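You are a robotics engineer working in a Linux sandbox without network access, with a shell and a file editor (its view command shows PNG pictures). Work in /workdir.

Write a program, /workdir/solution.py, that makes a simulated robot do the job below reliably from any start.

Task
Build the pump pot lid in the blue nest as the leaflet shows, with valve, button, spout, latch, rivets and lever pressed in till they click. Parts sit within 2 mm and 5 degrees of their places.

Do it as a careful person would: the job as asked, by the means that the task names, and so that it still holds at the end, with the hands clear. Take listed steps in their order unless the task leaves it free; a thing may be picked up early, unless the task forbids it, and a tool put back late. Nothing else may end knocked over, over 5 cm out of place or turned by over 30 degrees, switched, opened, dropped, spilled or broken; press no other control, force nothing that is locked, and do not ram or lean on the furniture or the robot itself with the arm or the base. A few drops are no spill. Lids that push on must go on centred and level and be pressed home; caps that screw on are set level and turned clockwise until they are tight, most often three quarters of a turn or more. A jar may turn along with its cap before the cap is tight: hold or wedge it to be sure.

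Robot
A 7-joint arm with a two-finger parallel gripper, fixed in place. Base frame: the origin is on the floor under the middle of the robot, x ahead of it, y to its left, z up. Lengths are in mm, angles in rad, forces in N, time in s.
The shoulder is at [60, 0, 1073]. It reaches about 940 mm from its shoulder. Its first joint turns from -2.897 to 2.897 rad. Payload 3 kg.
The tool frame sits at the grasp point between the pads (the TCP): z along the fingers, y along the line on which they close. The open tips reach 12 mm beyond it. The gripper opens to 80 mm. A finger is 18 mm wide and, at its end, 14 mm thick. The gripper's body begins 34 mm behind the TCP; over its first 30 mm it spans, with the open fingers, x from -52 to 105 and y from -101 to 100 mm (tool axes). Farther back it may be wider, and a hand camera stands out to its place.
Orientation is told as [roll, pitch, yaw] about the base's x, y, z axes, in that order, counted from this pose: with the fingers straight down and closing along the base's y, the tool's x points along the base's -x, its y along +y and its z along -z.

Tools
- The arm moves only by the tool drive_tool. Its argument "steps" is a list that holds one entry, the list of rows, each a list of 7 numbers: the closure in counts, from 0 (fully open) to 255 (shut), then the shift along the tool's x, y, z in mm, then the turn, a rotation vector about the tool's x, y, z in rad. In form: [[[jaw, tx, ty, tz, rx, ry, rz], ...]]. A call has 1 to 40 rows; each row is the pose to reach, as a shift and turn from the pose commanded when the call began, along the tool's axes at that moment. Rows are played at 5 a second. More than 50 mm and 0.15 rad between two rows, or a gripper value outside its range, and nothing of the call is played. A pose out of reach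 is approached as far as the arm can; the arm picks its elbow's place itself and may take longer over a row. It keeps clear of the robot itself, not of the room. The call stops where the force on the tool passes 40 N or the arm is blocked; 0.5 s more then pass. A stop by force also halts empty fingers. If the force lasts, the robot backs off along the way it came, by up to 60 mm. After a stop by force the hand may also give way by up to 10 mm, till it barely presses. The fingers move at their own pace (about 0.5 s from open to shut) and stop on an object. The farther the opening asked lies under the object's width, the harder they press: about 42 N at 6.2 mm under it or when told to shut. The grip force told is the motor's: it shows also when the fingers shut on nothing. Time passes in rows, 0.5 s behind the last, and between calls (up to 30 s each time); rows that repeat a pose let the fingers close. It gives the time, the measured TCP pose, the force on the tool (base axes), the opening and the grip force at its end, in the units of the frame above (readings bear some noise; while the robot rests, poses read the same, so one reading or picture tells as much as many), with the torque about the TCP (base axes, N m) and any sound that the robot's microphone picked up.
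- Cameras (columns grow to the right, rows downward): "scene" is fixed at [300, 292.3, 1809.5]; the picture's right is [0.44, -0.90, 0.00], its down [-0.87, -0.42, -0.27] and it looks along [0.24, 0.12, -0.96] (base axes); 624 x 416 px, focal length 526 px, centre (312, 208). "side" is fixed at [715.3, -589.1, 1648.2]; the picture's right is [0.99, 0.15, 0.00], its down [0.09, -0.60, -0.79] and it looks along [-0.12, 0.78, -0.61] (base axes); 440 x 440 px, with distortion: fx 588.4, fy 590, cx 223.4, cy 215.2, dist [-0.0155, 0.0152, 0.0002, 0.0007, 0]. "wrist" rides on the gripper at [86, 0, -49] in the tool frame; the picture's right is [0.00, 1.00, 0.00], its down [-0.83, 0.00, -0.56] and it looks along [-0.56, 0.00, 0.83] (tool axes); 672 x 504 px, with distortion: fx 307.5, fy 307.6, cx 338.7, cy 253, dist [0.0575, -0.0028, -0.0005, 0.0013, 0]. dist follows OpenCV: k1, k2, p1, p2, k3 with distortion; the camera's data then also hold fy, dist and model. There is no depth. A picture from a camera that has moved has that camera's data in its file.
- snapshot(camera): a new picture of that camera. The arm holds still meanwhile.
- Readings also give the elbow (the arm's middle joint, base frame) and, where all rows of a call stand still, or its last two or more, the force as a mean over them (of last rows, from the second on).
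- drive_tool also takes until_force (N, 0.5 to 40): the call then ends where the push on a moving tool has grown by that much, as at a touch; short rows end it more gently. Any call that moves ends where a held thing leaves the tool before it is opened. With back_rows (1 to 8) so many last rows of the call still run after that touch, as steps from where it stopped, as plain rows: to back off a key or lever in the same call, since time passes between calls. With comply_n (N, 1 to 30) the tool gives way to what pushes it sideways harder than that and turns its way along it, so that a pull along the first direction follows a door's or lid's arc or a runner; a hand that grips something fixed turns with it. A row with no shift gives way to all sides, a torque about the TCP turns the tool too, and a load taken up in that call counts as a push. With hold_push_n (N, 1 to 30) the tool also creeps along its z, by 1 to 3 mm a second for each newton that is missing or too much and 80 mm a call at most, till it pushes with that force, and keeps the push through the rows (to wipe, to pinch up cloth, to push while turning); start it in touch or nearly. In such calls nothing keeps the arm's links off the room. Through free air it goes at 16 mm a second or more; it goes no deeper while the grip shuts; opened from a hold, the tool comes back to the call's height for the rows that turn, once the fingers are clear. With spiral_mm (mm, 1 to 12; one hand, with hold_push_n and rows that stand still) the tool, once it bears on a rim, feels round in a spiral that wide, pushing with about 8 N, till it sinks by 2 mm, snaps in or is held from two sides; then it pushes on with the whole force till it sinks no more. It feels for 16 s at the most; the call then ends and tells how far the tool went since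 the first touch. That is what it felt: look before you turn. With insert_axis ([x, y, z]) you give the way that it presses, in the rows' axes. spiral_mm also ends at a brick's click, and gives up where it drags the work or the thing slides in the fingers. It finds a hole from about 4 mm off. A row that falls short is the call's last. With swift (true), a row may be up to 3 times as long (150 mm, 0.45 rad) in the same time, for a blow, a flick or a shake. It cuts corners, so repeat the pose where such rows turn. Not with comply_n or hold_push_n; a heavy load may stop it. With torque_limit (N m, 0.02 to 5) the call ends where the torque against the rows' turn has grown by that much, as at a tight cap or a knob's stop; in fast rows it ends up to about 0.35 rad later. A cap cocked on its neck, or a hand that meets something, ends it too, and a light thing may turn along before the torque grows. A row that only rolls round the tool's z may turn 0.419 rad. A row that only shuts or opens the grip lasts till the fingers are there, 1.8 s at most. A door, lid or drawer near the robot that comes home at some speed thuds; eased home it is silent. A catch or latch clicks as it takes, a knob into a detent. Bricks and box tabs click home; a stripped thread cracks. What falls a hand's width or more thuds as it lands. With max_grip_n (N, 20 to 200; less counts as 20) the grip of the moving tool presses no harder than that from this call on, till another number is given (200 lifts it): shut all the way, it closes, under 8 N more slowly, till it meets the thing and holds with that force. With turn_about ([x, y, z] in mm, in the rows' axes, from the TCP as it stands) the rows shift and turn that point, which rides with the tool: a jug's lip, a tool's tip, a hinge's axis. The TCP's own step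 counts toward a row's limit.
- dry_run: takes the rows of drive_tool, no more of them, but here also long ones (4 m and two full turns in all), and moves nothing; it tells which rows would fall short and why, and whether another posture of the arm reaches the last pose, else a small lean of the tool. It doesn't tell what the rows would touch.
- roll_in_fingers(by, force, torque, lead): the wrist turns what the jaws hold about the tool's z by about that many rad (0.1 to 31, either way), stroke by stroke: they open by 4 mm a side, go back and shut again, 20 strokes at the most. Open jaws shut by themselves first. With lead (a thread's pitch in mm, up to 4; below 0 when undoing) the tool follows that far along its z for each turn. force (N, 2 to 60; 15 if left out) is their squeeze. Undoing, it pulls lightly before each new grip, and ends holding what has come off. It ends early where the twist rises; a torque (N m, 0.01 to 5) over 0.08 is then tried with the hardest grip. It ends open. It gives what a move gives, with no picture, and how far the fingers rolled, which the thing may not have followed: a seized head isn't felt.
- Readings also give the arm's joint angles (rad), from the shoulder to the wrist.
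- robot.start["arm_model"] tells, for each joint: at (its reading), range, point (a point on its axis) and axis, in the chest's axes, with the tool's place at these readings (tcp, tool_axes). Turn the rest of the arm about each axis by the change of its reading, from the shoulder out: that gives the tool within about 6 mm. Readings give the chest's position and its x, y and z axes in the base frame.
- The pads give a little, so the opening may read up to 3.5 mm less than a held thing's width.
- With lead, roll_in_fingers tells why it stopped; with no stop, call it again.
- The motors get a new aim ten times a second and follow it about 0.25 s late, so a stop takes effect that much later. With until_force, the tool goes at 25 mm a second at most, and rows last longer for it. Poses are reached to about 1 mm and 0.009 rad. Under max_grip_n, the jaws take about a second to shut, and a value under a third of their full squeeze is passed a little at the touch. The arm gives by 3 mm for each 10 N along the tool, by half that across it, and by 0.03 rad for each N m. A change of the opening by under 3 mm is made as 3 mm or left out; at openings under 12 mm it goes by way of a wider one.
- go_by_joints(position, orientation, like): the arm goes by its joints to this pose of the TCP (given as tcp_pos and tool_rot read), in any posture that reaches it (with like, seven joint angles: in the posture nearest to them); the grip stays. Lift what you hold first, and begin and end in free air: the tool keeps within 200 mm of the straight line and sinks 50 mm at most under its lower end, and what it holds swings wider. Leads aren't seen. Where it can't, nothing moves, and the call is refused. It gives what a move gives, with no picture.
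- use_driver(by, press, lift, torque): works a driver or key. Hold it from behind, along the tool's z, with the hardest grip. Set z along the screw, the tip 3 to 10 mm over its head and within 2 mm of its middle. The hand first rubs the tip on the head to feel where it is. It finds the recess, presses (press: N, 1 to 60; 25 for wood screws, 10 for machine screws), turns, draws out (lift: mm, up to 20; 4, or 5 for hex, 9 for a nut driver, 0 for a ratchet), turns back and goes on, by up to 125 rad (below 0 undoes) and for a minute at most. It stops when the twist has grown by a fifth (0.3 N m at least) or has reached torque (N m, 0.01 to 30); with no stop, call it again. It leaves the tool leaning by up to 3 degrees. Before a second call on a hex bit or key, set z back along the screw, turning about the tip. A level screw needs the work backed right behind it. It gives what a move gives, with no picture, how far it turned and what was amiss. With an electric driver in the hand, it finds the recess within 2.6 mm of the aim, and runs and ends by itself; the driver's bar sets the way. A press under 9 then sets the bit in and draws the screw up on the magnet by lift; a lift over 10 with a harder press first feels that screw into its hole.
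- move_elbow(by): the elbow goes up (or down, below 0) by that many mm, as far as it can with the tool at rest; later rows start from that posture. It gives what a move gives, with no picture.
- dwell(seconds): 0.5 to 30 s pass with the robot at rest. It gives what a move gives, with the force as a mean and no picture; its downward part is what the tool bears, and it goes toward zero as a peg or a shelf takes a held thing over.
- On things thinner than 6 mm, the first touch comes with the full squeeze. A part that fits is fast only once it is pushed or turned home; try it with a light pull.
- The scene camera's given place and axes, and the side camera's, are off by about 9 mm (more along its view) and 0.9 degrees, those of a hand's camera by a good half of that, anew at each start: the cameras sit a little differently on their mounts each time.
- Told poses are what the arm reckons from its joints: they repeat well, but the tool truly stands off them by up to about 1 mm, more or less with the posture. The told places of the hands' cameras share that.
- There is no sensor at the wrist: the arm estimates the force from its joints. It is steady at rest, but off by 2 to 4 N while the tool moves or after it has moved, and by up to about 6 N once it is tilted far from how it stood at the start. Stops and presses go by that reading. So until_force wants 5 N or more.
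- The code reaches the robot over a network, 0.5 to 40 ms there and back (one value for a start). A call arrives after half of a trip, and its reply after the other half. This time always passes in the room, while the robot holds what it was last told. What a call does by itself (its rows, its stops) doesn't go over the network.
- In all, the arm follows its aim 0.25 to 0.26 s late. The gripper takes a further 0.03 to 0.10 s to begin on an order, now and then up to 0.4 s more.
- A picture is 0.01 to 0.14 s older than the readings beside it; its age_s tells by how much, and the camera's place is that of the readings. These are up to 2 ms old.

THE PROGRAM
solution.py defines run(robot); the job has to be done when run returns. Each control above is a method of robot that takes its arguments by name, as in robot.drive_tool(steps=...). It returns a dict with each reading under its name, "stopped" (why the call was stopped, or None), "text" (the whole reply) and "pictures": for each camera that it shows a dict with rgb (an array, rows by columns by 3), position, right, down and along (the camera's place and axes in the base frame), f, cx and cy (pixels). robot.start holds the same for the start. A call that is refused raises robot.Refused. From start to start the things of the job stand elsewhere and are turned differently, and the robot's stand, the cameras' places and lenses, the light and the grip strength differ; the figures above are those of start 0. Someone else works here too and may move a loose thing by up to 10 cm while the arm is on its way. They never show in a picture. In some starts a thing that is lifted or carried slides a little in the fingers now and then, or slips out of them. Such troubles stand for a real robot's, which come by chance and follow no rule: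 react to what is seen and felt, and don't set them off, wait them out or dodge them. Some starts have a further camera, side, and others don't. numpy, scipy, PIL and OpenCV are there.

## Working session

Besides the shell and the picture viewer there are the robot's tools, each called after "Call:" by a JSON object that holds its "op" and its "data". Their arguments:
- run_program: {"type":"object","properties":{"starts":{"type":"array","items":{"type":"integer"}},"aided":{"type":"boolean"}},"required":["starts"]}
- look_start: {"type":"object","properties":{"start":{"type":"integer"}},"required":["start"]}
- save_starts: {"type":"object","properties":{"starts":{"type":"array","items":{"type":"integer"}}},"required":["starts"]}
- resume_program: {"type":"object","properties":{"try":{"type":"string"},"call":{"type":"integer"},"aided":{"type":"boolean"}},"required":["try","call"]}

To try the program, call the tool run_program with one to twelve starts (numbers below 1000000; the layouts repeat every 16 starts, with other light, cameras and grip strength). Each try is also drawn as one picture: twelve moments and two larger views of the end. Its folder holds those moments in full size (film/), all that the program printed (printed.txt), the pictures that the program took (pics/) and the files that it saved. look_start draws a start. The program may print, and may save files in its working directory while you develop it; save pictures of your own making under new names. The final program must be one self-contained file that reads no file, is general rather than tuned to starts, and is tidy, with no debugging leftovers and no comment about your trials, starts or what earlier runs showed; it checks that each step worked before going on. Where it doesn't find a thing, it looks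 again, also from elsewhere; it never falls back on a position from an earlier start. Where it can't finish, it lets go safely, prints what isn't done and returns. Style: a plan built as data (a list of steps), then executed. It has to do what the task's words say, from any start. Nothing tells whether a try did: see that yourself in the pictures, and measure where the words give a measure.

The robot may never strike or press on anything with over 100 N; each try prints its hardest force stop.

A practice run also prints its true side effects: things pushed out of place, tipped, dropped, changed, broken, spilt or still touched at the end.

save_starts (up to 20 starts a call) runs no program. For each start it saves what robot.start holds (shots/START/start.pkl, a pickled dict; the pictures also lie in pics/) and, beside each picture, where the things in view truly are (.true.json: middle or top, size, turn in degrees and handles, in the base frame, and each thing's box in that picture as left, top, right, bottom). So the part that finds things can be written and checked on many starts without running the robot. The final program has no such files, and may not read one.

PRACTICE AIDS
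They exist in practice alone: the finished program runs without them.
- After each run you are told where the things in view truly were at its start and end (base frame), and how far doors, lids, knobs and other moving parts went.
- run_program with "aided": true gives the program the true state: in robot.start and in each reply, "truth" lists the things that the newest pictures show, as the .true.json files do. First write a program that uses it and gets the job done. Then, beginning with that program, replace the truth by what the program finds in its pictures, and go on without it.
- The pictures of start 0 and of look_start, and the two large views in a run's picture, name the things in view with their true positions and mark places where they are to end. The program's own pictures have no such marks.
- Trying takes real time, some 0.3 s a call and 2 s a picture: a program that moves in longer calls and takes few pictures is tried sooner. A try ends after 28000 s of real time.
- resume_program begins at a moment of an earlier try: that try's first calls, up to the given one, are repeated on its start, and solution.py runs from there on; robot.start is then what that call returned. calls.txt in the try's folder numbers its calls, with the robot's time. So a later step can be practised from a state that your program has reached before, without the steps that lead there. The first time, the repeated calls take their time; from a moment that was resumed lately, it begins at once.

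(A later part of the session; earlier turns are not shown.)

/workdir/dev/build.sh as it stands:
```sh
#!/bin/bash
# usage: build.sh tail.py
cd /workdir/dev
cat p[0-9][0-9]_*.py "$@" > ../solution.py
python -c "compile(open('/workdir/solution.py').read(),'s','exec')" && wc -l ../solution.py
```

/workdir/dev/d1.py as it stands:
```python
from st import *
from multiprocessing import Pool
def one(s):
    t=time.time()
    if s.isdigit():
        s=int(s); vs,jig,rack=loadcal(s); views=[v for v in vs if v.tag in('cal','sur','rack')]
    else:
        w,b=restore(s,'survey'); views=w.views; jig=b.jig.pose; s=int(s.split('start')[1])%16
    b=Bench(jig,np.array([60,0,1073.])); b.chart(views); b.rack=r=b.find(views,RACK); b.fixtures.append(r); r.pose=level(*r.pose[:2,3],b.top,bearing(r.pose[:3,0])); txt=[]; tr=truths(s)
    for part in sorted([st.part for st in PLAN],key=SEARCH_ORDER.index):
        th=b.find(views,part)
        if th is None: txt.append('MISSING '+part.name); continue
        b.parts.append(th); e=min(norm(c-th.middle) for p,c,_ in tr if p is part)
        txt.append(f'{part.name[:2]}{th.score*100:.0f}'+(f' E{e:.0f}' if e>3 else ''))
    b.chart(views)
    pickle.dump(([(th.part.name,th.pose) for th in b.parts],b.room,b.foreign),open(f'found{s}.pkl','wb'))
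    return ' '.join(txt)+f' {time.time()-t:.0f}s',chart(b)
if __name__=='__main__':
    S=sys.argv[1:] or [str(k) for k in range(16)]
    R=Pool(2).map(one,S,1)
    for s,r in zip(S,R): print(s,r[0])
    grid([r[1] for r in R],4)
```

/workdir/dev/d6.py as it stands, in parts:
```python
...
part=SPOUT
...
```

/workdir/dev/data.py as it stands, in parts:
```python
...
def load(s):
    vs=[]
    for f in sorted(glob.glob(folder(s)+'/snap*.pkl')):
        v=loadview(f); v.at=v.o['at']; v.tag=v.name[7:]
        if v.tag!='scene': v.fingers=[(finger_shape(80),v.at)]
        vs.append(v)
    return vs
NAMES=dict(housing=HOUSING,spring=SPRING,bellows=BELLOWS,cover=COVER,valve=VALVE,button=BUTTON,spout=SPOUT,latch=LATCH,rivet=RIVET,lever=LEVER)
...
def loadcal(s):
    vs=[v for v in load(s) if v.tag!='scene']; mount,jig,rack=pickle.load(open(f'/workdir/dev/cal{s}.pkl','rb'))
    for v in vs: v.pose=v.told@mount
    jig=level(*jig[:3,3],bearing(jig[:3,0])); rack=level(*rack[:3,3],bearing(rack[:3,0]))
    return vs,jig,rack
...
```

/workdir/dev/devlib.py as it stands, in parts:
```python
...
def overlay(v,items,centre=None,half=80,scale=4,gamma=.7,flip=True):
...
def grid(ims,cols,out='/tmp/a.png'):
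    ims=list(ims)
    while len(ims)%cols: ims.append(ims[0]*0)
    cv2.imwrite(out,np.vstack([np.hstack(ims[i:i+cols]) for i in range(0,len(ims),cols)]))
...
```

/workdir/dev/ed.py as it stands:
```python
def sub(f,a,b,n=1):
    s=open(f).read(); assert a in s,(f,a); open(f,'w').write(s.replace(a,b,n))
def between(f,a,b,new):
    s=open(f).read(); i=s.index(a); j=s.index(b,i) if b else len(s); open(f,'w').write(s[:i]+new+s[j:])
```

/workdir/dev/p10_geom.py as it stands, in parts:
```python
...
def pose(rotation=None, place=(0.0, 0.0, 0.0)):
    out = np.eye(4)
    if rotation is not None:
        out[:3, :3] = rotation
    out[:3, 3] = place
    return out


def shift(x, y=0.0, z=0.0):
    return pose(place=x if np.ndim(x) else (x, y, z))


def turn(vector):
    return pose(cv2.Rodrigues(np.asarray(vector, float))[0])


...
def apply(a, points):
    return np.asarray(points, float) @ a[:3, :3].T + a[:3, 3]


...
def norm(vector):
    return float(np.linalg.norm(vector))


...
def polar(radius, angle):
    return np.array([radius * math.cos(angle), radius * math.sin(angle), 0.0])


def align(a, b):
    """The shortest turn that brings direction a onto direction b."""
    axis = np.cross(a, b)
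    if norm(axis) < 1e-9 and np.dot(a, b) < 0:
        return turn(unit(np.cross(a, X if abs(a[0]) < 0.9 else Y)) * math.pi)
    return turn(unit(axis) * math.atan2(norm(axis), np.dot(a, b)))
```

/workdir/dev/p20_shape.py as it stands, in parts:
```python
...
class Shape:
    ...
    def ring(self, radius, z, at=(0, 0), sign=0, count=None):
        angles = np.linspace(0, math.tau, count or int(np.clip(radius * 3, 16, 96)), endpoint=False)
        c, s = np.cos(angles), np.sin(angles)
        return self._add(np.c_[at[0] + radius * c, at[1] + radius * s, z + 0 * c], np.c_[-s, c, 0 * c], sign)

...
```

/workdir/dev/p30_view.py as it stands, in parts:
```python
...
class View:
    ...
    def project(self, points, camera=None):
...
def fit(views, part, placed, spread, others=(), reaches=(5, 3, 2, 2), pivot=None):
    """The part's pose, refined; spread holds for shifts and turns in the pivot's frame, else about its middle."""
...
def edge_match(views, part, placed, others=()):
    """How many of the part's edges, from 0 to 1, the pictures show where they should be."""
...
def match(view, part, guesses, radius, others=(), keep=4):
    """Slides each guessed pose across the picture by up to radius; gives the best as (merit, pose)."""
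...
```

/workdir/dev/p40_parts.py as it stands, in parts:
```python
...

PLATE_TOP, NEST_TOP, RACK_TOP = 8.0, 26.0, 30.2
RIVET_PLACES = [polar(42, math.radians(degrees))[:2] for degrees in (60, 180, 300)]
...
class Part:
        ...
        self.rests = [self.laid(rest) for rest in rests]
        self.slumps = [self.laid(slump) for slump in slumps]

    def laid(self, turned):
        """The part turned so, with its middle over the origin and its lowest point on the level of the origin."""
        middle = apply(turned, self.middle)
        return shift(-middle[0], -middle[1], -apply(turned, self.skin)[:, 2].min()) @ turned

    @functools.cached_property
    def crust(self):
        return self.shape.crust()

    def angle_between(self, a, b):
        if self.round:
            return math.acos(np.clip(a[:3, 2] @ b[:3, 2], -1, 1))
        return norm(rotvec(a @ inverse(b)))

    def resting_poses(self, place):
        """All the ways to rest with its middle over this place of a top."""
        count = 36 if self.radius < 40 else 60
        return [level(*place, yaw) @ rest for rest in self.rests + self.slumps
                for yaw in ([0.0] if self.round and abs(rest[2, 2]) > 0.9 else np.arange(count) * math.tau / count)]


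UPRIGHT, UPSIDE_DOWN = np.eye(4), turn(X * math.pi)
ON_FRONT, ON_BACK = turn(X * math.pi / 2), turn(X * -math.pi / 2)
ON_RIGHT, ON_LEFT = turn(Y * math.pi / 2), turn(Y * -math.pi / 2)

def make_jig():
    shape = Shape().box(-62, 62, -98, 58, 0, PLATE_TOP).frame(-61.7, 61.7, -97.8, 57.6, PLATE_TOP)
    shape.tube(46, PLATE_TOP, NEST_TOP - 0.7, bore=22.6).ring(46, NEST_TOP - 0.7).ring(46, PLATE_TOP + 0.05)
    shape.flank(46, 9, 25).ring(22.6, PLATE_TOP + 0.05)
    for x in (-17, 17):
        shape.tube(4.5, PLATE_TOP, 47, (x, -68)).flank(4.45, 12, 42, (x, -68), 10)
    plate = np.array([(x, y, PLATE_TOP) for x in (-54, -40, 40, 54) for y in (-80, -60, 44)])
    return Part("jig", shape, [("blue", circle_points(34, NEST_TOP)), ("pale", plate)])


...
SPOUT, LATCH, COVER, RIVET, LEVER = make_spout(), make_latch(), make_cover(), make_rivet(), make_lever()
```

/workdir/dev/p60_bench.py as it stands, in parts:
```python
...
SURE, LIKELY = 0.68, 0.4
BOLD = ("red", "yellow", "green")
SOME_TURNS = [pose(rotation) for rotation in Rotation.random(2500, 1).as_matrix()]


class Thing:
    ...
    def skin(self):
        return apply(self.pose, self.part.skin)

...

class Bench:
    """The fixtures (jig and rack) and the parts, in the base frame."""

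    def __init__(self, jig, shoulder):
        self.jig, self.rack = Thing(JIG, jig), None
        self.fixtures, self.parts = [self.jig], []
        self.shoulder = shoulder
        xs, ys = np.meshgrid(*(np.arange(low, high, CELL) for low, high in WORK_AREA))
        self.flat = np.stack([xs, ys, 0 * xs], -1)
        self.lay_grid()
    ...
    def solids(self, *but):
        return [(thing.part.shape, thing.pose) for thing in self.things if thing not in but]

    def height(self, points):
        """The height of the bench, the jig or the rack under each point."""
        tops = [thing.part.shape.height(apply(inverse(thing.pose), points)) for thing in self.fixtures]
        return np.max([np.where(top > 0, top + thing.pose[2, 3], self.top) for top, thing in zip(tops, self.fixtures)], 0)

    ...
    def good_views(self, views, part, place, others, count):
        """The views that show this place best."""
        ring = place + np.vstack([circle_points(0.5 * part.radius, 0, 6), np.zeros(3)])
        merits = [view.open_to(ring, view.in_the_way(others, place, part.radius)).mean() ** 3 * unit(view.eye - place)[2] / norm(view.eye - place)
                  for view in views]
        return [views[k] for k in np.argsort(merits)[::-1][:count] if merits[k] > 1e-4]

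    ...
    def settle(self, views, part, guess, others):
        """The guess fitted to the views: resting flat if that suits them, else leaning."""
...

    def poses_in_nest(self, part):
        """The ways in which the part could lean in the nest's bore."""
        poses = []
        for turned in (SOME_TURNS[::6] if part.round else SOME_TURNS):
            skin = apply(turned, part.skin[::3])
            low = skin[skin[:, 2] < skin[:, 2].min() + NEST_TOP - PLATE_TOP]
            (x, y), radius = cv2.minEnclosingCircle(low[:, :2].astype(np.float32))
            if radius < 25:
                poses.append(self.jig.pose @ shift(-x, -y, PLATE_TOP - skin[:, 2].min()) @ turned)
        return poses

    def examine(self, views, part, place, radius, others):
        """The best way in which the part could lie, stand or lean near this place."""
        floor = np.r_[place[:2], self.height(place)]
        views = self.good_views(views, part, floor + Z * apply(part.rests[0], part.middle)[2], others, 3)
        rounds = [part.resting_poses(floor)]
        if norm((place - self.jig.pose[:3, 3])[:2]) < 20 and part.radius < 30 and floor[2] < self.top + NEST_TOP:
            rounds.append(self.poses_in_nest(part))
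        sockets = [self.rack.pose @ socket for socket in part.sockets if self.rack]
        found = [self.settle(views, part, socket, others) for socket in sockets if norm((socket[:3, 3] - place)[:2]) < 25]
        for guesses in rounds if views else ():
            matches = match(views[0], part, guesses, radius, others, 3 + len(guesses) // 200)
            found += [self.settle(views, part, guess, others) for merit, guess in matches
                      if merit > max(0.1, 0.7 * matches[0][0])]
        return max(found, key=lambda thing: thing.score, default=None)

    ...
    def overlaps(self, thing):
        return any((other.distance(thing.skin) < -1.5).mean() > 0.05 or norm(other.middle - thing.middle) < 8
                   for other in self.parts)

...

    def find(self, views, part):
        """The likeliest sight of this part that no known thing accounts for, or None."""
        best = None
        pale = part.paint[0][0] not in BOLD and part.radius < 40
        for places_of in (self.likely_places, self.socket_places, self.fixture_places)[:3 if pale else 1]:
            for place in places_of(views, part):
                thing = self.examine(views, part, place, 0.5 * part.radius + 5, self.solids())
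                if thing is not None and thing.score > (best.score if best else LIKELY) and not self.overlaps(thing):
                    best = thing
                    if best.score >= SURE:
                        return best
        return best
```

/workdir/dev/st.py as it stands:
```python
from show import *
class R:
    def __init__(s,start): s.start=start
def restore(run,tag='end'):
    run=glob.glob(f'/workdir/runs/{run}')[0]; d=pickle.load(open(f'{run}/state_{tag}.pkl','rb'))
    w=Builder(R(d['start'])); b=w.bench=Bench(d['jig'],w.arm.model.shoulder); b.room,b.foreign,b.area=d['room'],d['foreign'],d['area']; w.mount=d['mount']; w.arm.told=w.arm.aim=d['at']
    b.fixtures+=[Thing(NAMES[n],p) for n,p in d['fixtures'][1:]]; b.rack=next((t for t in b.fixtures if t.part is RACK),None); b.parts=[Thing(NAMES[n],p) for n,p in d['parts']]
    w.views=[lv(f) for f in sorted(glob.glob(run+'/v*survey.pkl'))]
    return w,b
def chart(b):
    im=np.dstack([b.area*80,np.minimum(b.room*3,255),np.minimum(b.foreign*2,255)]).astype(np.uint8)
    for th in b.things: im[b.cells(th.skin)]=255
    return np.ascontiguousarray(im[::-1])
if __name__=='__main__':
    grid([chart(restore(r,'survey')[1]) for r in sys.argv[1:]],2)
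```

```bash
cd /workdir/dev; sed -i '/^for names in/,$d' d6.py; cat >> d6.py <<'E'
ang=np.array([part.angle_between(g,true) for g in G])
if __name__=='__main__':
  for names in (('018','019'),('002','006','005')):
    views=[v for n in names for v in vs if n in v.name]
    t=time.time()
    S=np.array([edge_match(views,part,g,others) for g in G]); t1=time.time()
    o=np.argsort(-S); print('raw',[(int(r),round(ang[o[r]],2)) for r in range(len(G)) if ang[o[r]]<.3][:5],t1-t)
    F=[fit(views,part,g,(3,3,3,.15,.15,.15),others,(5,)) for g in G]
    S=np.array([edge_match(views,part,g,others) for g in F]); t2=time.time()
    o=np.argsort(-S); print('fit',[(int(r),round(ang[o[r]],2)) for r in range(len(G)) if ang[o[r]]<.4][:5],t2-t1)
  grid([overlay(v,[],v.project(c),50,3.5) for v in vs if any(n in v.name for n in ('018','019','002','006','005','003'))],3)
E
OMP_NUM_THREADS=1 python3 d6.py
```

```text
67 0.42848634719848633
0.1362501568341307 [ 0.59879441 -0.6582465  -2.32922075]
raw [(6, np.float64(0.14)), (684, np.float64(0.28)), (1121, np.float64(0.17))] 8.838987112045288
fit [(0, np.float64(0.14)), (5, np.float64(0.17)), (8, np.float64(0.34)), (13, np.float64(0.31)), (18, np.float64(0.32))] 25.072690725326538
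raw [(0, np.float64(0.14)), (356, np.float64(0.17)), (967, np.float64(0.28))] 14.14107370376587
fit [(0, np.float64(0.14)), (1, np.float64(0.34)), (4, np.float64(0.32)), (5, np.float64(0.17)), (61, np.float64(0.35))] 37.15436601638794
```

```bash
cd /workdir/dev; cat > e.py <<'E'
from ed import *
f='p60_bench.py'
sub(f,'''SOME_TURNS = [pose(rotation) for rotation in Rotation.random(2500, 1).as_matrix()]
''','')
between(f,'    def poses_in_nest(self, part):','    def examine(','''    def examine_nest(self, views, part, others):
        """The best way in which the part could be wedged in the nest's bore."""
        views = self.good_views(views, part, apply(self.jig.pose, Z * NEST_TOP), others, 3)

        def best(poses, count):
            return sorted(poses, key=lambda where: -edge_match(views, part, where, others))[:count]

        guesses = [self.jig.pose @ turn(Z * yaw) @ way for way in ways_in_nest(part) for yaw in np.arange(30) * math.tau / 30]
        fits = [fit(views, part, guess, (3, 3, 3, 0.15, 0.15, 0.15), others, (5,)) for guess in best(guesses, 80)]
        return max((self.settle(views, part, where, others) for where in best(fits, 8)), key=lambda thing: thing.score)

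''')
between(f,'        rounds = [part.resting_poses(floor)]','        return max(found, key','''        sockets = [self.rack.pose @ socket for socket in part.sockets if self.rack]
        guesses = [socket for socket in sockets if norm((socket[:3, 3] - place)[:2]) < 25]
        matches = match(views[0], part, part.resting_poses(floor), radius, others, 4) if views else []
        guesses += [guess for merit, guess in matches if merit > max(0.1, 0.7 * matches[0][0])]
        found = [self.settle(views, part, guess, others) for guess in guesses]
''')
between(f,'    def find(self, views, part):',None,'''    def sightings(self, views, part):
        """What the views may show of this part, in the likeliest places first."""
        others, in_nest = self.solids(), False
        pale = part.paint[0][0] not in BOLD and part.radius < 40
        for places_of in (self.likely_places, self.socket_places, self.fixture_places)[:3 if pale else 1]:
            for place in places_of(views, part):
                in_nest |= norm((place - self.jig.pose[:3, 3])[:2]) < BORE and self.height(place) < self.top + NEST_TOP
                yield self.examine(views, part, place, 0.5 * part.radius + 5, others)
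        if in_nest and part.radius < 30:
            yield self.examine_nest(views, part, others)

    def find(self, views, part):
        """The likeliest sight of this part that no known thing accounts for, or None."""
        best = None
        for thing in filter(None, self.sightings(views, part)):
            if thing.score > (best.score if best else LIKELY) and not self.overlaps(thing):
                best = thing
                if best.score >= SURE:
                    break
        return best
''')
sub(f,'''class Bench:
''','''@functools.cache
def ways_in_nest(part):
    """Poses in the jig's frame, but for a turn about the bore, in which the part could stay wedged in the nest."""
    heights = np.linspace(-1, 1, 40 if part.round else 600)
    ups = np.array([polar(math.sqrt(1 - z * z), 0 if part.round else 2.4 * k) + Z * z for k, z in enumerate(heights)])
    offsets = np.array(list(itertools.product(np.arange(-12, 12.1, 1.5), repeat=2)))
    centre, poses, lifts = part.crust.mean(0), [], []
    for up in ups:
        turned = align(up, Z) @ shift(-centre)
        x, y, z = apply(turned, part.skin[::5]).T
        lift = (np.where(np.hypot(x + offsets[:, :1], y + offsets[:, 1:]) > BORE + 0.6, NEST_TOP, PLATE_TOP) - z).max(1)
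        poses.append(shift(*offsets[lift < lift.min() + 0.1].mean(0), lift.min()) @ turned)
        lifts.append(lift.min())
    lowest_near = np.where(ups @ ups.T > 0.976, lifts, np.inf).min(1)
    return list(itertools.compress(poses, lifts < lowest_near + 0.5))


class Bench:
''')
f='p40_parts.py'
sub(f,'PLATE_TOP, NEST_TOP, RACK_TOP = 8.0, 26.0, 30.2','PLATE_TOP, NEST_TOP, RACK_TOP, BORE = 8.0, 26.0, 30.2, 22.6')
sub(f,'bore=22.6)','bore=BORE)'); sub(f,'ring(22.6,','ring(BORE,')
E
python3 e.py; cat > d4.py <<'E'
from data import *
vs,jig,rack=loadcal(13)
true=pickle.load(open('true13.pkl','rb'))
b=Bench(jig,np.array([60,0,1073.])); part=SPOUT; others=b.solids()
print({p.name:(len(ways_in_nest(p)),round(p.radius)) for p in NAMES.values() if p.radius<30})
for names in (('018','019'),('002','006','005'),('001','002','003','004','005','006')):
    views=[v for n in names for v in vs if n in v.name]; t=time.time()
    th=b.examine_nest(views,part,others); print(th.score,part.angle_between(th.pose,true),th.middle-apply(true,part.middle),time.time()-t)
E
export OMP_NUM_THREADS=1; python3 d4.py; python3 d1.py 13 14
```

```text
{'spring': (10, 22), 'valve': (19, 14), 'button': (19, 27), 'spout': (61, 26), 'latch': (52, 23), 'rivet': (14, 13), 'lever': (109, 18)}
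0.6927003494964729 0.021573088884261026 [0.00023701 0.13918343 0.43832915] 10.818556547164917
0.6960866198317438 0.01968308547804523 [ 0.03962238  0.01914224 -0.79551284] 17.951564073562622
0.6960866198317438 0.01968308547804523 [ 0.03962238  0.01914224 -0.79551284] 16.349263906478882
13 co71 ho69 be85 bu66 la77 le82 va76 sp66 sp70 ri83 ri79 ri84 86s
14 co81 ho75 be77 bu65 la73 le80 va77 sp66 sp78 ri86 ri86 ri64 54s
```

```bash
cd /workdir/dev; export OMP_NUM_THREADS=1; pkill -f s2.py; python3 s1.py 13 14; ./build.sh; (python3 d1.py 0 1 2 3 4 5 6 7 8 9 10 11 12 15 > /tmp/d1.txt 2>&1; python3 s1.py > /tmp/s1.txt 2>&1) > /dev/null 2>&1 &
```

```text
13 spoA2.1 spoA2.3 spoA1.1 spoR2.6(45,-45) latR2.6(45,-45) rivA1.0 rivR3.5(45,-45) rivA1.1 rivR3.5(45,-45) rivA0.1 rivR3.5(45,-45) || 82s
14 belA1.2 spoA1.1 spoR2.9(45,-45) latA0.3 latR3.2(45,-45) rivA2.1 rivR3.6(45,-45) rivA3.6 rivR3.6(45,-45) rivA0.5 rivR3.6(45,-45) || cov:1.2(-30,-30) 64s
2117 ../solution.py
```

Call:
{"op": "run_program", "data": {"starts": [13,6,7,8,9,15], "aided": true}}

```text
start 13: the program ran to its end; ended at 1062 s after 752 calls; force stops 0; side effects: none; picture: runs/019_start13/film.png
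truly, at the start (base frame, mm): black lid housing middle [765.0, 230.0, 779.0], turned -95.0 degrees; large steel spring middle [510.0, -26.0, 766.0], turned 106.0 degrees; white pump bellows middle [574.0, 218.0, 770.0], turned 155.0 degrees; blue lid cover middle [741.0, -84.0, 764.0], turned 149.0 degrees; green air valve middle [623.0, -75.0, 781.0], turned -90.0 degrees; grey pump button middle [823.0, 86.0, 764.0], turned 66.0 degrees; chrome spout middle [701.0, 89.0, 771.0], turned 82.0 degrees; red thumb latch middle [649.0, -303.0, 757.0], turned -7.0 degrees; white push rivet middle [551.0, -120.0, 756.0], turned 94.0 degrees; white push rivet middle [675.0, -249.0, 756.0], turned -10.0 degrees; white push rivet middle [838.0, -42.0, 756.0], turned 85.0 degrees; yellow lock lever middle [622.0, -119.0, 783.0], turned -90.0 degrees
truly, at the end (base frame, mm): black lid housing middle [693.0, 90.0, 791.0], turned -90.0 degrees; large steel spring middle [706.0, 90.0, 796.0], turned 97.0 degrees; white pump bellows middle [706.0, 90.0, 800.0], turned 145.0 degrees; blue lid cover middle [707.0, 90.0, 827.0], turned -89.0 degrees; green air valve middle [706.0, 90.0, 792.0], turned -71.0 degrees; grey pump button middle [706.0, 90.0, 828.0], turned 34.0 degrees; chrome spout middle [633.0, 89.0, 794.0], turned -91.0 degrees; red thumb latch middle [769.0, 91.0, 809.0], turned -90.0 degrees; white push rivet middle [706.0, 132.0, 822.0], turned -154.0 degrees; white push rivet middle [743.0, 69.0, 822.0], turned -176.0 degrees; white push rivet middle [670.0, 69.0, 822.0], turned -37.0 degrees; yellow lock lever middle [700.0, 48.0, 827.0], turned -90.0 degrees; leaflet middle [999.0, 99.0, 883.0], turned -97.0 degrees
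Trying again, as the fingers met something at the spout.
The lid is built.

start 6: the program ran to its end; ended at 1027 s after 785 calls; force stops 0; side effects: none; picture: runs/019_start6/film.png
truly, at the start (base frame, mm): black lid housing middle [283.0, 602.0, 779.0], turned -146.0 degrees; large steel spring middle [184.0, 549.0, 766.0], turned 58.0 degrees; white pump bellows middle [274.0, 434.0, 770.0], turned -119.0 degrees; blue lid cover middle [635.0, 377.0, 764.0], turned -44.0 degrees; green air valve middle [493.0, 317.0, 781.0], turned -45.0 degrees; grey pump button middle [144.0, 672.0, 764.0], turned 82.0 degrees; chrome spout middle [391.0, 312.0, 761.0], turned -50.0 degrees; red thumb latch middle [496.0, 399.0, 757.0], turned 74.0 degrees; white push rivet middle [452.0, 623.0, 756.0], turned 75.0 degrees; white push rivet middle [568.0, 500.0, 756.0], turned -171.0 degrees; white push rivet middle [629.0, 168.0, 756.0], turned -134.0 degrees; yellow lock lever middle [524.0, 285.0, 783.0], turned -45.0 degrees
truly, at the end (base frame, mm): black lid housing middle [426.0, 483.0, 791.0], turned -44.0 degrees; large steel spring middle [435.0, 492.0, 796.0], turned 54.0 degrees; white pump bellows middle [436.0, 493.0, 800.0], turned -101.0 degrees; blue lid cover middle [436.0, 493.0, 827.0], turned -44.0 degrees; green air valve middle [435.0, 492.0, 792.0], turned -67.0 degrees; grey pump button middle [436.0, 493.0, 828.0], turned 81.0 degrees; chrome spout middle [384.0, 440.0, 794.0], turned -44.0 degrees; red thumb latch middle [479.0, 537.0, 809.0], turned -44.0 degrees; white push rivet middle [425.0, 452.0, 822.0], turned -122.0 degrees; white push rivet middle [405.0, 522.0, 822.0], turned -95.0 degrees;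 white push rivet middle [476.0, 504.0, 822.0], turned 38.0 degrees; yellow lock lever middle [461.0, 458.0, 827.0], turned -43.0 degrees; leaflet middle [677.0, 702.0, 883.0], turned -45.0 degrees
The lid is built.

start 7: the program ran to its end; ended at 950 s after 727 calls; force stops 0; side effects: none; picture: runs/019_start7/film.png
truly, at the start (base frame, mm): black lid housing middle [253.0, 699.0, 779.0], turned 116.0 degrees; large steel spring middle [398.0, 653.0, 766.0], turned -32.0 degrees; white pump bellows middle [465.0, 572.0, 770.0], turned 22.0 degrees; blue lid cover middle [578.0, 418.0, 764.0], turned -176.0 degrees; green air valve middle [423.0, 317.0, 781.0], turned -45.0 degrees; grey pump button middle [307.0, 308.0, 764.0], turned -43.0 degrees; chrome spout middle [373.0, 233.0, 761.0], turned -102.0 degrees; red thumb latch middle [534.0, 125.0, 757.0], turned -48.0 degrees; white push rivet middle [393.0, 544.0, 764.0], turned 24.0 degrees; white push rivet middle [284.0, 531.0, 756.0], turned -42.0 degrees; white push rivet middle [362.0, 318.0, 756.0], turned -66.0 degrees; yellow lock lever middle [453.0, 285.0, 783.0], turned -45.0 degrees
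truly, at the end (base frame, mm): black lid housing middle [354.0, 482.0, 791.0], turned -44.0 degrees; large steel spring middle [365.0, 492.0, 796.0], turned -36.0 degrees; white pump bellows middle [363.0, 492.0, 800.0], turned 40.0 degrees; blue lid cover middle [363.0, 492.0, 827.0], turned -44.0 degrees; green air valve middle [364.0, 492.0, 792.0], turned -24.0 degrees; grey pump button middle [363.0, 492.0, 828.0], turned -28.0 degrees; chrome spout middle [313.0, 439.0, 794.0], turned -44.0 degrees; red thumb latch middle [407.0, 537.0, 809.0], turned -44.0 degrees; white push rivet middle [353.0, 451.0, 822.0], turned -177.0 degrees; white push rivet middle [334.0, 521.0, 822.0], turned 12.0 degrees; white push rivet middle [404.0, 504.0, 822.0], turned -151.0 degrees; yellow lock lever middle [389.0, 458.0, 827.0], turned -43.0 degrees; leaflet middle [585.0, 696.0, 883.0], turned -44.0 degrees
The lid is built.

start 8: the program ran to its end; ended at 2090 s after 1096 calls; force stops 0; side effects: none; picture: runs/019_start8/film.png
truly, at the start (base frame, mm): black lid housing middle [260.0, 722.0, 779.0], turned 114.0 degrees; large steel spring middle [246.0, 526.0, 766.0], turned -98.0 degrees; white pump bellows middle [149.0, 554.0, 770.0], turned 20.0 degrees; blue lid cover middle [578.0, 449.0, 764.0], turned 73.0 degrees; green air valve middle [458.0, 352.0, 781.0], turned -45.0 degrees; grey pump button middle [118.0, 653.0, 764.0], turned 77.0 degrees; chrome spout middle [273.0, 435.0, 761.0], turned 110.0 degrees; red thumb latch middle [424.0, 253.0, 757.0], turned 65.0 degrees; white push rivet middle [589.0, 179.0, 756.0], turned 53.0 degrees; white push rivet middle [324.0, 523.0, 764.0], turned 16.0 degrees; white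 push rivet middle [650.0, 260.0, 756.0], turned 53.0 degrees; yellow lock lever middle [488.0, 320.0, 783.0], turned -45.0 degrees
truly, at the end (base frame, mm): black lid housing middle [391.0, 520.0, 798.0], turned -54.0 degrees; large steel spring middle [403.0, 529.0, 801.0], turned -108.0 degrees; white pump bellows middle [404.0, 529.0, 805.0], turned -12.0 degrees; blue lid cover middle [578.0, 449.0, 764.0], turned 73.0 degrees; green air valve middle [402.0, 528.0, 797.0], turned -33.0 degrees; grey pump button middle [407.0, 531.0, 833.0], turned 71.0 degrees; chrome spout middle [552.0, 240.0, 791.0], turned -40.0 degrees; red thumb latch middle [454.0, 566.0, 807.0], turned -54.0 degrees; white push rivet middle [486.0, 267.0, 778.0], turned -64.0 degrees; white push rivet middle [458.0, 296.0, 778.0], turned -99.0 degrees; white push rivet middle [430.0, 324.0, 778.0], turned 112.0 degrees; yellow lock lever middle [488.0, 320.0, 783.0], turned -45.0 degrees; leaflet middle [617.0, 713.0, 883.0], turned -45.0 degrees; box of air valves middle [919.0, 559.0, 835.0], turned -39.0 degrees; box of spouts middle [916.0, 562.0, 780.0], turned -48.0 degrees
Trying again, as the hand was held up on its way.
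Trying again, as the button isn't where it was.
Trying again, as the spout doesn't go in.
Trying again, as the spout isn't where it was.
Trying again, as the fingers didn't get the spout.
Trying again, as the spout isn't where it was.
Stopped, as the spout isn't to be found. Not done: spout, cover, rivet, rivet, rivet, lever.

start 9: the program ran to its end; ended at 1223 s after 957 calls; force stops 0; side effects: none; picture: runs/019_start9/film.png
truly, at the start (base frame, mm): black lid housing middle [225.0, 744.0, 779.0], turned -161.0 degrees; large steel spring middle [73.0, 667.0, 766.0], turned -62.0 degrees; white pump bellows middle [404.0, 688.0, 770.0], turned -102.0 degrees; blue lid cover middle [671.0, 353.0, 764.0], turned 80.0 degrees; green air valve middle [458.0, 352.0, 781.0], turned -45.0 degrees; grey pump button middle [591.0, 454.0, 764.0], turned -90.0 degrees; chrome spout middle [291.0, 399.0, 761.0], turned -113.0 degrees; red thumb latch middle [331.0, 532.0, 765.0], turned -110.0 degrees; white push rivet middle [503.0, 474.0, 756.0], turned -49.0 degrees; white push rivet middle [194.0, 503.0, 756.0], turned 76.0 degrees; white push rivet middle [417.0, 219.0, 756.0], turned 85.0 degrees; yellow lock lever middle [488.0, 320.0, 783.0], turned -45.0 degrees
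truly, at the end (base frame, mm): black lid housing middle [391.0, 518.0, 791.0], turned -45.0 degrees; large steel spring middle [401.0, 528.0, 796.0], turned -65.0 degrees; white pump bellows middle [401.0, 528.0, 800.0], turned -116.0 degrees; blue lid cover middle [401.0, 527.0, 827.0], turned -45.0 degrees; green air valve middle [400.0, 527.0, 792.0], turned -43.0 degrees; grey pump button middle [401.0, 528.0, 828.0], turned -104.0 degrees; chrome spout middle [349.0, 475.0, 794.0], turned -45.0 degrees; red thumb latch middle [445.0, 572.0, 809.0], turned -45.0 degrees; white push rivet middle [390.0, 487.0, 822.0], turned -92.0 degrees; white push rivet middle [371.0, 557.0, 822.0], turned -107.0 degrees; white push rivet middle [441.0, 538.0, 822.0], turned 16.0 degrees; yellow lock lever middle [426.0, 493.0, 827.0], turned -44.0 degrees; leaflet middle [610.0, 746.0, 883.0], turned -46.0 degrees
Trying again, as the rivet slipped out.
Trying again, as the rivet isn't where it was.
The lid is built.

start 15: the program ran to its end; ended at 1099 s after 829 calls; force stops 1, the hardest at 40 N; side effects: none; picture: runs/019_start15/film.png
truly, at the start (base frame, mm): black lid housing middle [120.0, 760.0, 779.0], turned 84.0 degrees; large steel spring middle [391.0, 587.0, 766.0], turned 40.0 degrees; white pump bellows middle [258.0, 547.0, 770.0], turned 137.0 degrees; blue lid cover middle [668.0, 302.0, 764.0], turned 93.0 degrees; green air valve middle [494.0, 317.0, 781.0], turned -45.0 degrees; grey pump button middle [387.0, 334.0, 764.0], turned -121.0 degrees; chrome spout middle [443.0, 244.0, 761.0], turned 136.0 degrees; red thumb latch middle [603.0, 405.0, 757.0], turned 113.0 degrees; white push rivet middle [323.0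, 566.0, 756.0], turned -73.0 degrees; white push rivet middle [453.0, 416.0, 759.0], turned -7.0 degrees; white push rivet middle [545.0, 486.0, 756.0], turned -54.0 degrees; yellow lock lever middle [524.0, 285.0, 783.0], turned -45.0 degrees
truly, at the end (base frame, mm): black lid housing middle [426.0, 482.0, 791.0], turned -45.0 degrees; large steel spring middle [436.0, 491.0, 796.0], turned -26.0 degrees; white pump bellows middle [436.0, 492.0, 800.0], turned 153.0 degrees; blue lid cover middle [436.0, 492.0, 827.0], turned -45.0 degrees; green air valve middle [436.0, 492.0, 792.0], turned 11.0 degrees; grey pump button middle [436.0, 492.0, 828.0], turned -125.0 degrees; chrome spout middle [384.0, 440.0, 794.0], turned -46.0 degrees; red thumb latch middle [480.0, 536.0, 809.0], turned -45.0 degrees; white push rivet middle [406.0, 521.0, 822.0], turned -134.0 degrees; white push rivet middle [476.0, 503.0, 822.0], turned -11.0 degrees; white push rivet middle [425.0, 451.0, 822.0], turned 105.0 degrees; yellow lock lever middle [461.0, 457.0, 827.0], turned -45.0 degrees; leaflet middle [652.0, 699.0, 883.0], turned -30.0 degrees
Trying again, as the cover sits askew in the fingers.
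The lid is built.
```

```bash
cd /workdir/runs/019_start8; cat say.txt | cut -c1-220 | awk '/move housing/{f=1} f' | head -120; cat /tmp/d1.txt /tmp/s1.txt
```

```text
 move housing 0.10 w 3.00 lean 0 0 short 0.00 JIG
 hover 93 0.66 [-0.3 .12 0.3]
 grip 2.30 3.00 [0.5 -0.5 0.5]
 load 94 0.63 [-0.2 .11 0.3] [-.00 -.00 .01] err [-1.3 0.5 -1.6]
 base 0.78 [0.7 0.2 -.05 .00 -.00 -.00]
 down [0.4 0.2 .00] [0.8 0.9 4.5] []
 SEATED housing 95 0.73 base 0.82 [-0.4 -0.2 -0.8] tilt 0.49 yaw -0.45 err [-2.0 0.5 -1.6]
inspect valve 97 [0.7] [.08 -0.2 0.2] err [-1.2 0.7 -0.2]
 move valve 0.22 w 18 lean 0 0 short 0.00 HOUSING
 hover 99 0.77 [0.2 0.2 .04]
 grip 16.40 18 [0.3 0.5 0.8]
 load 100 0.63 [0.2 .08 0.4] [-.00 -.01 .00] err [-1.4 1.2 -0.3]
 base 0.76 [0.8 0.5 -.14 -.00 .00 .00]
 down [0.9 0.4 1.3] [1.5 .00 0.9] ['stopped in row 6: touch']
   pushing 15.64 1.80 [-3.1 -8.7 28.8] ['heard: snap']
 pressed -0.24
 SEATED valve 101 0.77 base 0.74 [-.05 -.01 0.4] tilt 0.40 yaw 0.11 err [-1.4 0.6 -1.2]
inspect spring 103 [0.72] [1.0 -.00 .10] err [-0.7 .00 -0.8]
 move spring 0.05 w 33 lean 0 0 short 0.30 HOUSING
 hover 105 0.70 [.13 0.3 -.03]
 grip 33.30 33 [.03 0.2 0.3]
 load 106 0.53 [1.0 0.4 -.09] [.00 -.02 .00] err [.00 1.3 -0.9]
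 base 0.73 [0.3 0.7 -0.2 -.00 .00 .01]
 down [-0.4 .14 0.5] [0.7 1.0 0.2] []
 SEATED spring 107 0.66 base 0.74 [0.4 0.5 .12] tilt 1.24 yaw 0.01 err [-0.6 0.7 -1.4]
inspect bellows 109 [0.81] [0.4 .12 0.2] err [-1.7 -.10 -1.0]
 move bellows 0.52 w 56 lean 0 0 short 0.00 HOUSING
 hover 111 0.85 [-.09 -.03 .00]
 grip 55.40 56 [.11 0.3 -0.4]
 load 112 0.64 [-.13 -0.3 -.09] [.01 -.00 .00] err [-2.0 0.4 -0.8]
 base 0.77 [-0.2 0.3 -0.2 -.00 .00 .01]
 down [0.2 0.3 0.3] [0.5 -0.3 4.6] []
 SEATED bellows 113 0.77 base 0.70 [1.4 0.6 0.7] tilt 1.12 yaw 0.00 err [-0.6 0.7 -1.1]
inspect button 115 [0.12, 0.12, 0.56] [309.6 153.0 17.8] err [337.4 80.2 10.1]
inspect button 117 [0.07, 0.2, 0.48] [-26.9 -214.4 8.0] err [310.4 -124.1 18.0]
 move button 2.94 w 50 lean 35 -55 short 0.00 HOUSING
 hover 119 0.08 [.02 .09 -.01]
TROUBLE the button isn't where it was
inspect button 120 [0.0, 0.15, None] [-12.7 6.4 .02] err [304.4 -129.9 18.1]
search button None
search button 0.63
inspect button 128 [0.74] [0.5 0.4 0.4] err [-0.9 .10 -0.4]
 move button 0.01 w 50 lean -1 0 short 0.00 HOUSING
 hover 130 0.65 [-0.3 -0.2 .05]
 grip 48.80 50 [-0.3 -.08 .13]
 load 131 0.54 [0.3 0.5 -0.3] [.00 .01 .00] err [-1.5 0.5 -1.2]
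 base 0.69 [-0.5 0.2 -.13 -.00 .00 .01]
 down [.08 0.2 1.3] [-.10 -0.7 6.9] []
   pushing 4.80 -1.82 [-0.2 -2.1 13.1] ['heard: snap']
 pressed 0.42
 SEATED button 132 0.70 base 0.67 [-.07 0.2 1.5] tilt 0.34 yaw 0.00 err [-0.8 0.5 .10]
inspect latch 134 [0.71] [0.6 .14 0.5] err [-1.6 1.1 -0.7]
 move latch 0.01 w 24 lean 0 0 short 0.00 HOUSING
 hover 136 0.62 [-.04 0.3 .04]
 grip 23.10 24 [0.5 -0.3 -0.2]
 load 137 0.80 [0.3 0.3 -0.5] [.00 -.02 -.00] err [-1.2 0.8 -1.1]
 base 0.81 [-0.5 0.3 -.13 -.00 .00 .01]
 down [-0.3 1.1 20.9] [0.3 .10 2.2] ['stopped in row 5: touch']
 FEEL [-4.2 0.3 21.1] [11.3 0.3 9.5] ['since the first touch: [-4.0, -0.3, 0.2]']
 load 138 0.79 [.04 .02 -.03] [.00 .01 -.00] err [-0.8 1.7 -1.5]
 base 0.71 [-.04 .01 -0.2 -.00 .00 .01]
 load 139 0.81 [.12 .11 -.10] [.00 -.01 .00] err [-0.5 1.7 -1.3]
 base 0.76 [-0.2 .13 -.05 -.00 -.00 .01]
 down [0.9 1.3 19.6] [1.8 0.6 1.5] ['stopped in row 5: touch']
 FEEL [8.9 8.5 -3.8] [-8.0 -3.1 6.5] [' since the first touch: [7.7, 7.4, -4.6]']
   pushing 23.32 9.30 [4.6 8.6 24.1] ['heard: snap']
 pressed -10.70
 SEATED latch 140 0.38 base 0.15 [0.9 -0.6 7.8] tilt 0.77 yaw -1.49 err [-6.9 -0.6 8.6]
inspect spout 142 [0.67, 0.67, 0.67] [-0.5 -0.4 -.04] err [-1.0 -0.7 .00]
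 move spout 0.71 w 22 lean 5 0 short 0.00 HOUSING
 hover 144 0.68 [.13 .08 .08]
 grip 21.30 22 [.04 .05 -0.4]
 load 145 0.66 [-0.4 0.7 .13] [-.07 -.00 .00] err [-2.4 -.00 -0.9]
 base 0.12 [0.2 -0.4 -.02 .00 .00 .00]
 load 146 0.68 [0.2 .03 -.10] [-.00 -.00 -.00] err [-2.5 -0.5 -0.3]
 base 0.14 [-0.2 0.3 -.02 .00 -.00 -.00]
 down [0.8 -0.9 40.2] [1.0 0.3 0.8] ['stopped in row 1: touch']
 load 147 0.68 [.13 -.07 -.08] [.00 .01 -.00] err [-2.0 0.2 -0.5]
 base 0.21 [-0.2 .02 -.04 .00 -.00 .00]
 down [0.2 0.3 40.2] [0.7 0.7 1.8] ['stopped in row 1: touch']
 load 148 0.71 [.13 .00 -.13] [.01 .01 .00] err [-2.0 0.6 -0.9]
 base 0.20 [-0.4 0.2 -.07 .00 -.00 -.00]
 down [0.6 0.5 39.5] [0.9 .10 2.4] ['stopped in row 1: touch']
 load 149 0.69 [.06 .09 -.10] [.01 -.00 .00] err [-1.6 1.0 -0.4]
 base 0.19 [.06 -0.2 -.01 .00 -.00 .00]
 down [-1.6 -0.8 39.8] [0.6 -1.3 3.1] ['stopped in row 1: touch']
 load 150 0.69 [.07 -.08 -.04] [.01 .01 .00] err [-1.3 0.9 -1.0]
 base 0.15 [-0.2 .02 -.05 .00 -.00 .00]
 down [1.4 -0.3 39.3] [1.4 0.6 .00] ['stopped in row 1: touch']
 load 151 0.71 [-.02 .04 .01] [.00 .00 .00] err [-1.5 1.0 -1.0]
 base 0.17 [-0.2 -0.2 -.10 .00 -.00 .00]
 down [-1.1 1.3 39.0] [-.10 -0.4 1.7] ['stopped in row 1: touch']
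TROUBLE the spout doesn't go in
 touch button 8.09 [1.1 0.8 2.4] ['stopped in row 5: touch']
   pushing 8.04 0.40 [-3.4 .00 15.9] []
 pushed 8.09 [1.4 1.8 3.6]
inspect spout 152 [0.13, 0.53, 0.76] [157.8 292.4 -9.9] err [147.8 280.8 -29.4]
inspect spout 154 [0.22, 0.24, None] [-4.9 -24.3 -11.2] err [141.7 263.6 -31.4]
search spout 0.56
inspect spout 158 [0.56, 0.56, 0.63] [40.8 357.2 -41.3] err [38.4 368.1 -31.4]
inspect spout 160 [0.02, 0.23, 0.51] [-174.3 -0.8 8.0] err [-135.0 347.5 -23.4]
SETBACK there is no way to take the spout
inspect spout 162 [0.03, 0.23, 0.65] [-110.5 -18.5 5.0] err [-250.5 335.7 -25.9]
inspect spout 164 [0.0, None, 0.51] [70.2 -126.4 -5.5] err [-175.9 202.8 -25.5]
 move spout 8.23 w 33 lean 44 30 short 0.00 ASIDE
 hover 166 0.01 [-.02 -.01 -.00]
TROUBLE the spout isn't where it was
inspect spout 167 [0.11, 0.25, 0.57] [125.5 -356.5 -8.0] err [-52.3 -153.3 -33.5]
inspect spout 169 [0.0, 0.03, None] [11.1 -8.9 1.7] err [-34.6 -159.6 -23.6]
search spout 0.51
inspect spout 173 [0.03, 0.24, None] [11.0 -5.9 13.1] err [126.0 281.9 -25.8]
search spout 0.54
inspect spout 179 [0.5, 0.5, 0.56] [16.3 379.1 -39.0] err [25.6 379.3 -31.4]
inspect spout 181 [0.02, 0.28, 0.88] [-113.9 -111.1 21.0] err [-93.5 274.4 -17.9]
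 move spout 2.85 w 12 lean 35 35 short 0.00 ASIDE
 hover 183 0.39 [-.06 0.4 -.01]
 grip 0.00 12 [0.6 .05 0.3]
TROUBLE the fingers didn't get the spout
inspect spout 184 [0.15, 0.39, 0.63] [93.3 -364.5 -21.6] err [4.9 -93.7 -33.6]
inspect spout 186 [0.0, None, 0.42] [4.3 97.0 40.4] err [-2.1 0.3 -1.3]
0 co83 ho75 be81 bu78 la80 le82 va70 sp65 sp74 ri88 ri87 ri86 22s
1 co66 ho62 be74 bu72 la72 le78 va71 sp85 sp71 ri80 ri79 ri75 15s
2 co86 ho78 be80 bu81 la73 le86 va72 sp60 sp80 ri88 ri80 ri87 33s
3 co88 ho74 be84 bu75 la85 le77 va70 sp71 sp78 ri86 ri86 ri87 13s
4 co85 ho76 be87 bu65 la77 le80 va77 sp69 sp57 E3 ri87 ri82 ri73 261s
5 co73 ho64 be68 bu72 la82 le79 va74 sp76 sp79 ri86 ri86 ri82 60s
6 co88 ho72 be74 bu65 la82 le80 va69 sp78 sp74 ri85 ri84 ri77 144s
7 co85 ho82 be81 bu79 la85 le79 va76 sp68 sp81 ri89 ri77 ri71 94s
8 co69 ho60 be70 bu54 la65 le77 va70 sp65 sp71 ri80 ri79 ri64 206s
9 co88 ho81 be82 bu82 la82 le80 va76 sp75 sp74 ri85 ri87 ri87 39s
10 co80 ho66 be81 bu80 la83 le82 va77 sp77 sp79 ri87 ri83 ri78 79s
11 co86 ho69 be86 bu72 la73 le79 va71 sp80 sp76 ri84 ri85 ri85 42s
12 co58 ho78 be86 bu70 la78 le81 va79 sp67 sp75 ri85 ri84 ri83 47s
15 co87 ho80 be88 bu72 la85 le82 va71 sp73 sp78 ri85 ri82 ri78 31s
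0 spoA0.2 spoR2.8(45,-45) latA0.7 latR2.6(45,-45) rivA0.1 rivR3.5(45,-45) rivA0.2 rivR3.5(45,-45) rivA1.1 rivR3.5(45,-45) || 91s
1 butA0.0 spoA1.2 spoR3.3(-30,60) latA1.6 latR4.3(50,-40) rivA1.4 rivR4.2(-30,60) rivA0.1 rivR3.5(45,-45) rivA0.9 rivR3.6(45,-45) || 118s
2 spoA0.3 spoR2.8(45,-45) rivA1.7 rivR3.7(-25,65) rivR4.6(-25,65) rivA0.1 rivR3.5(45,-45) || FAIL there is no way to take the latch 150s
3 spoR2.6(-25,65) latA1.6 latR2.6(45,-45) sprA0.0 rivA4.8 rivR3.9(-25,65) rivA1.6 rivR3.5(45,-45) rivR3.4(45,-45) || 88s
4 spoR2.6(-11,65) latA3.5 latR2.6(45,-45) rivA2.2 rivR3.6(-25,65) rivR3.5(45,-45) rivA1.2 rivR3.5(45,-45) || 63s
5 spoA0.2 spoR2.7(-25,65) latA0.3 latR2.7(45,-45) rivA1.4 rivR3.6(45,-45) rivR3.5(-25,65) rivR3.5(45,-45) || 80s
6 spoA0.2 spoR2.7(45,-45) latA0.6 latR2.7(45,-45) rivA0.3 rivR3.4(45,-45) rivR4.9(-25,65) rivA1.0 rivR3.4(45,-45) || 69s
7 spoA1.2 spoR2.8(45,-45) latR3.0(45,-45) rivA1.3 rivR3.6(45,-45) rivA0.2 rivR3.6(45,-45) butA0.2 rivA1.2 rivR3.6(-25,65) || 106s
8 spoA0.7 spoR2.8(45,-45) latA2.1 latR2.9(45,-45) rivA0.2 rivR3.5(-25,65) rivA0.1 rivR3.5(45,-45) rivR3.6(45,-45) || 60s
9 spoA0.3 spoR2.7(-25,65) latR2.8(50,-40) rivA0.2 rivR3.5(45,-45) rivA0.2 rivR3.5(45,-45) rivR3.7(45,-45) || 93s
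10 covA0.1 butA0.5 spoA0.2 spoR2.7(-25,65) latA1.0 latR4.3(40,-50) rivA0.8 rivR3.5(-25,65) rivA8.3 rivR4.0(-25,65) rivA0.1 rivR4.3(-30,60) || 111s
11 spoA0.2 spoR2.8(45,-45) latR3.4(45,-45) rivR3.6(-25,65) rivA1.5 rivR3.5(45,-45) rivA0.2 rivR3.6(45,-45) || 56s
12 spoA0.2 spoR2.8(45,-45) latA0.5 latR3.4(40,-50) rivA0.5 rivR3.4(45,-45) rivA0.2 rivR3.8(-25,65) rivA2.9 rivR4.1(-25,65) || 87s
13 spoA2.1 spoA2.3 spoA1.1 spoR2.6(45,-45) latR2.6(45,-45) rivA1.0 rivR3.5(45,-45) rivA1.1 rivR3.5(45,-45) rivA0.1 rivR3.5(45,-45) || 126s
14 belA1.2 spoA1.1 spoR2.9(45,-45) latA0.3 latR3.2(45,-45) rivA2.1 rivR3.6(45,-45) rivA3.6 rivR3.6(45,-45) rivA0.5 rivR3.6(45,-45) || cov:1.2(-30,-30) 73s
15 spoA1.1 spoR2.7(-25,65) latA0.4 latR2.8(45,-45) rivA1.9 rivR3.6(-25,65) rivA0.2 rivR3.5(45,-45) rivR4.0(50,-40) || 41s
```

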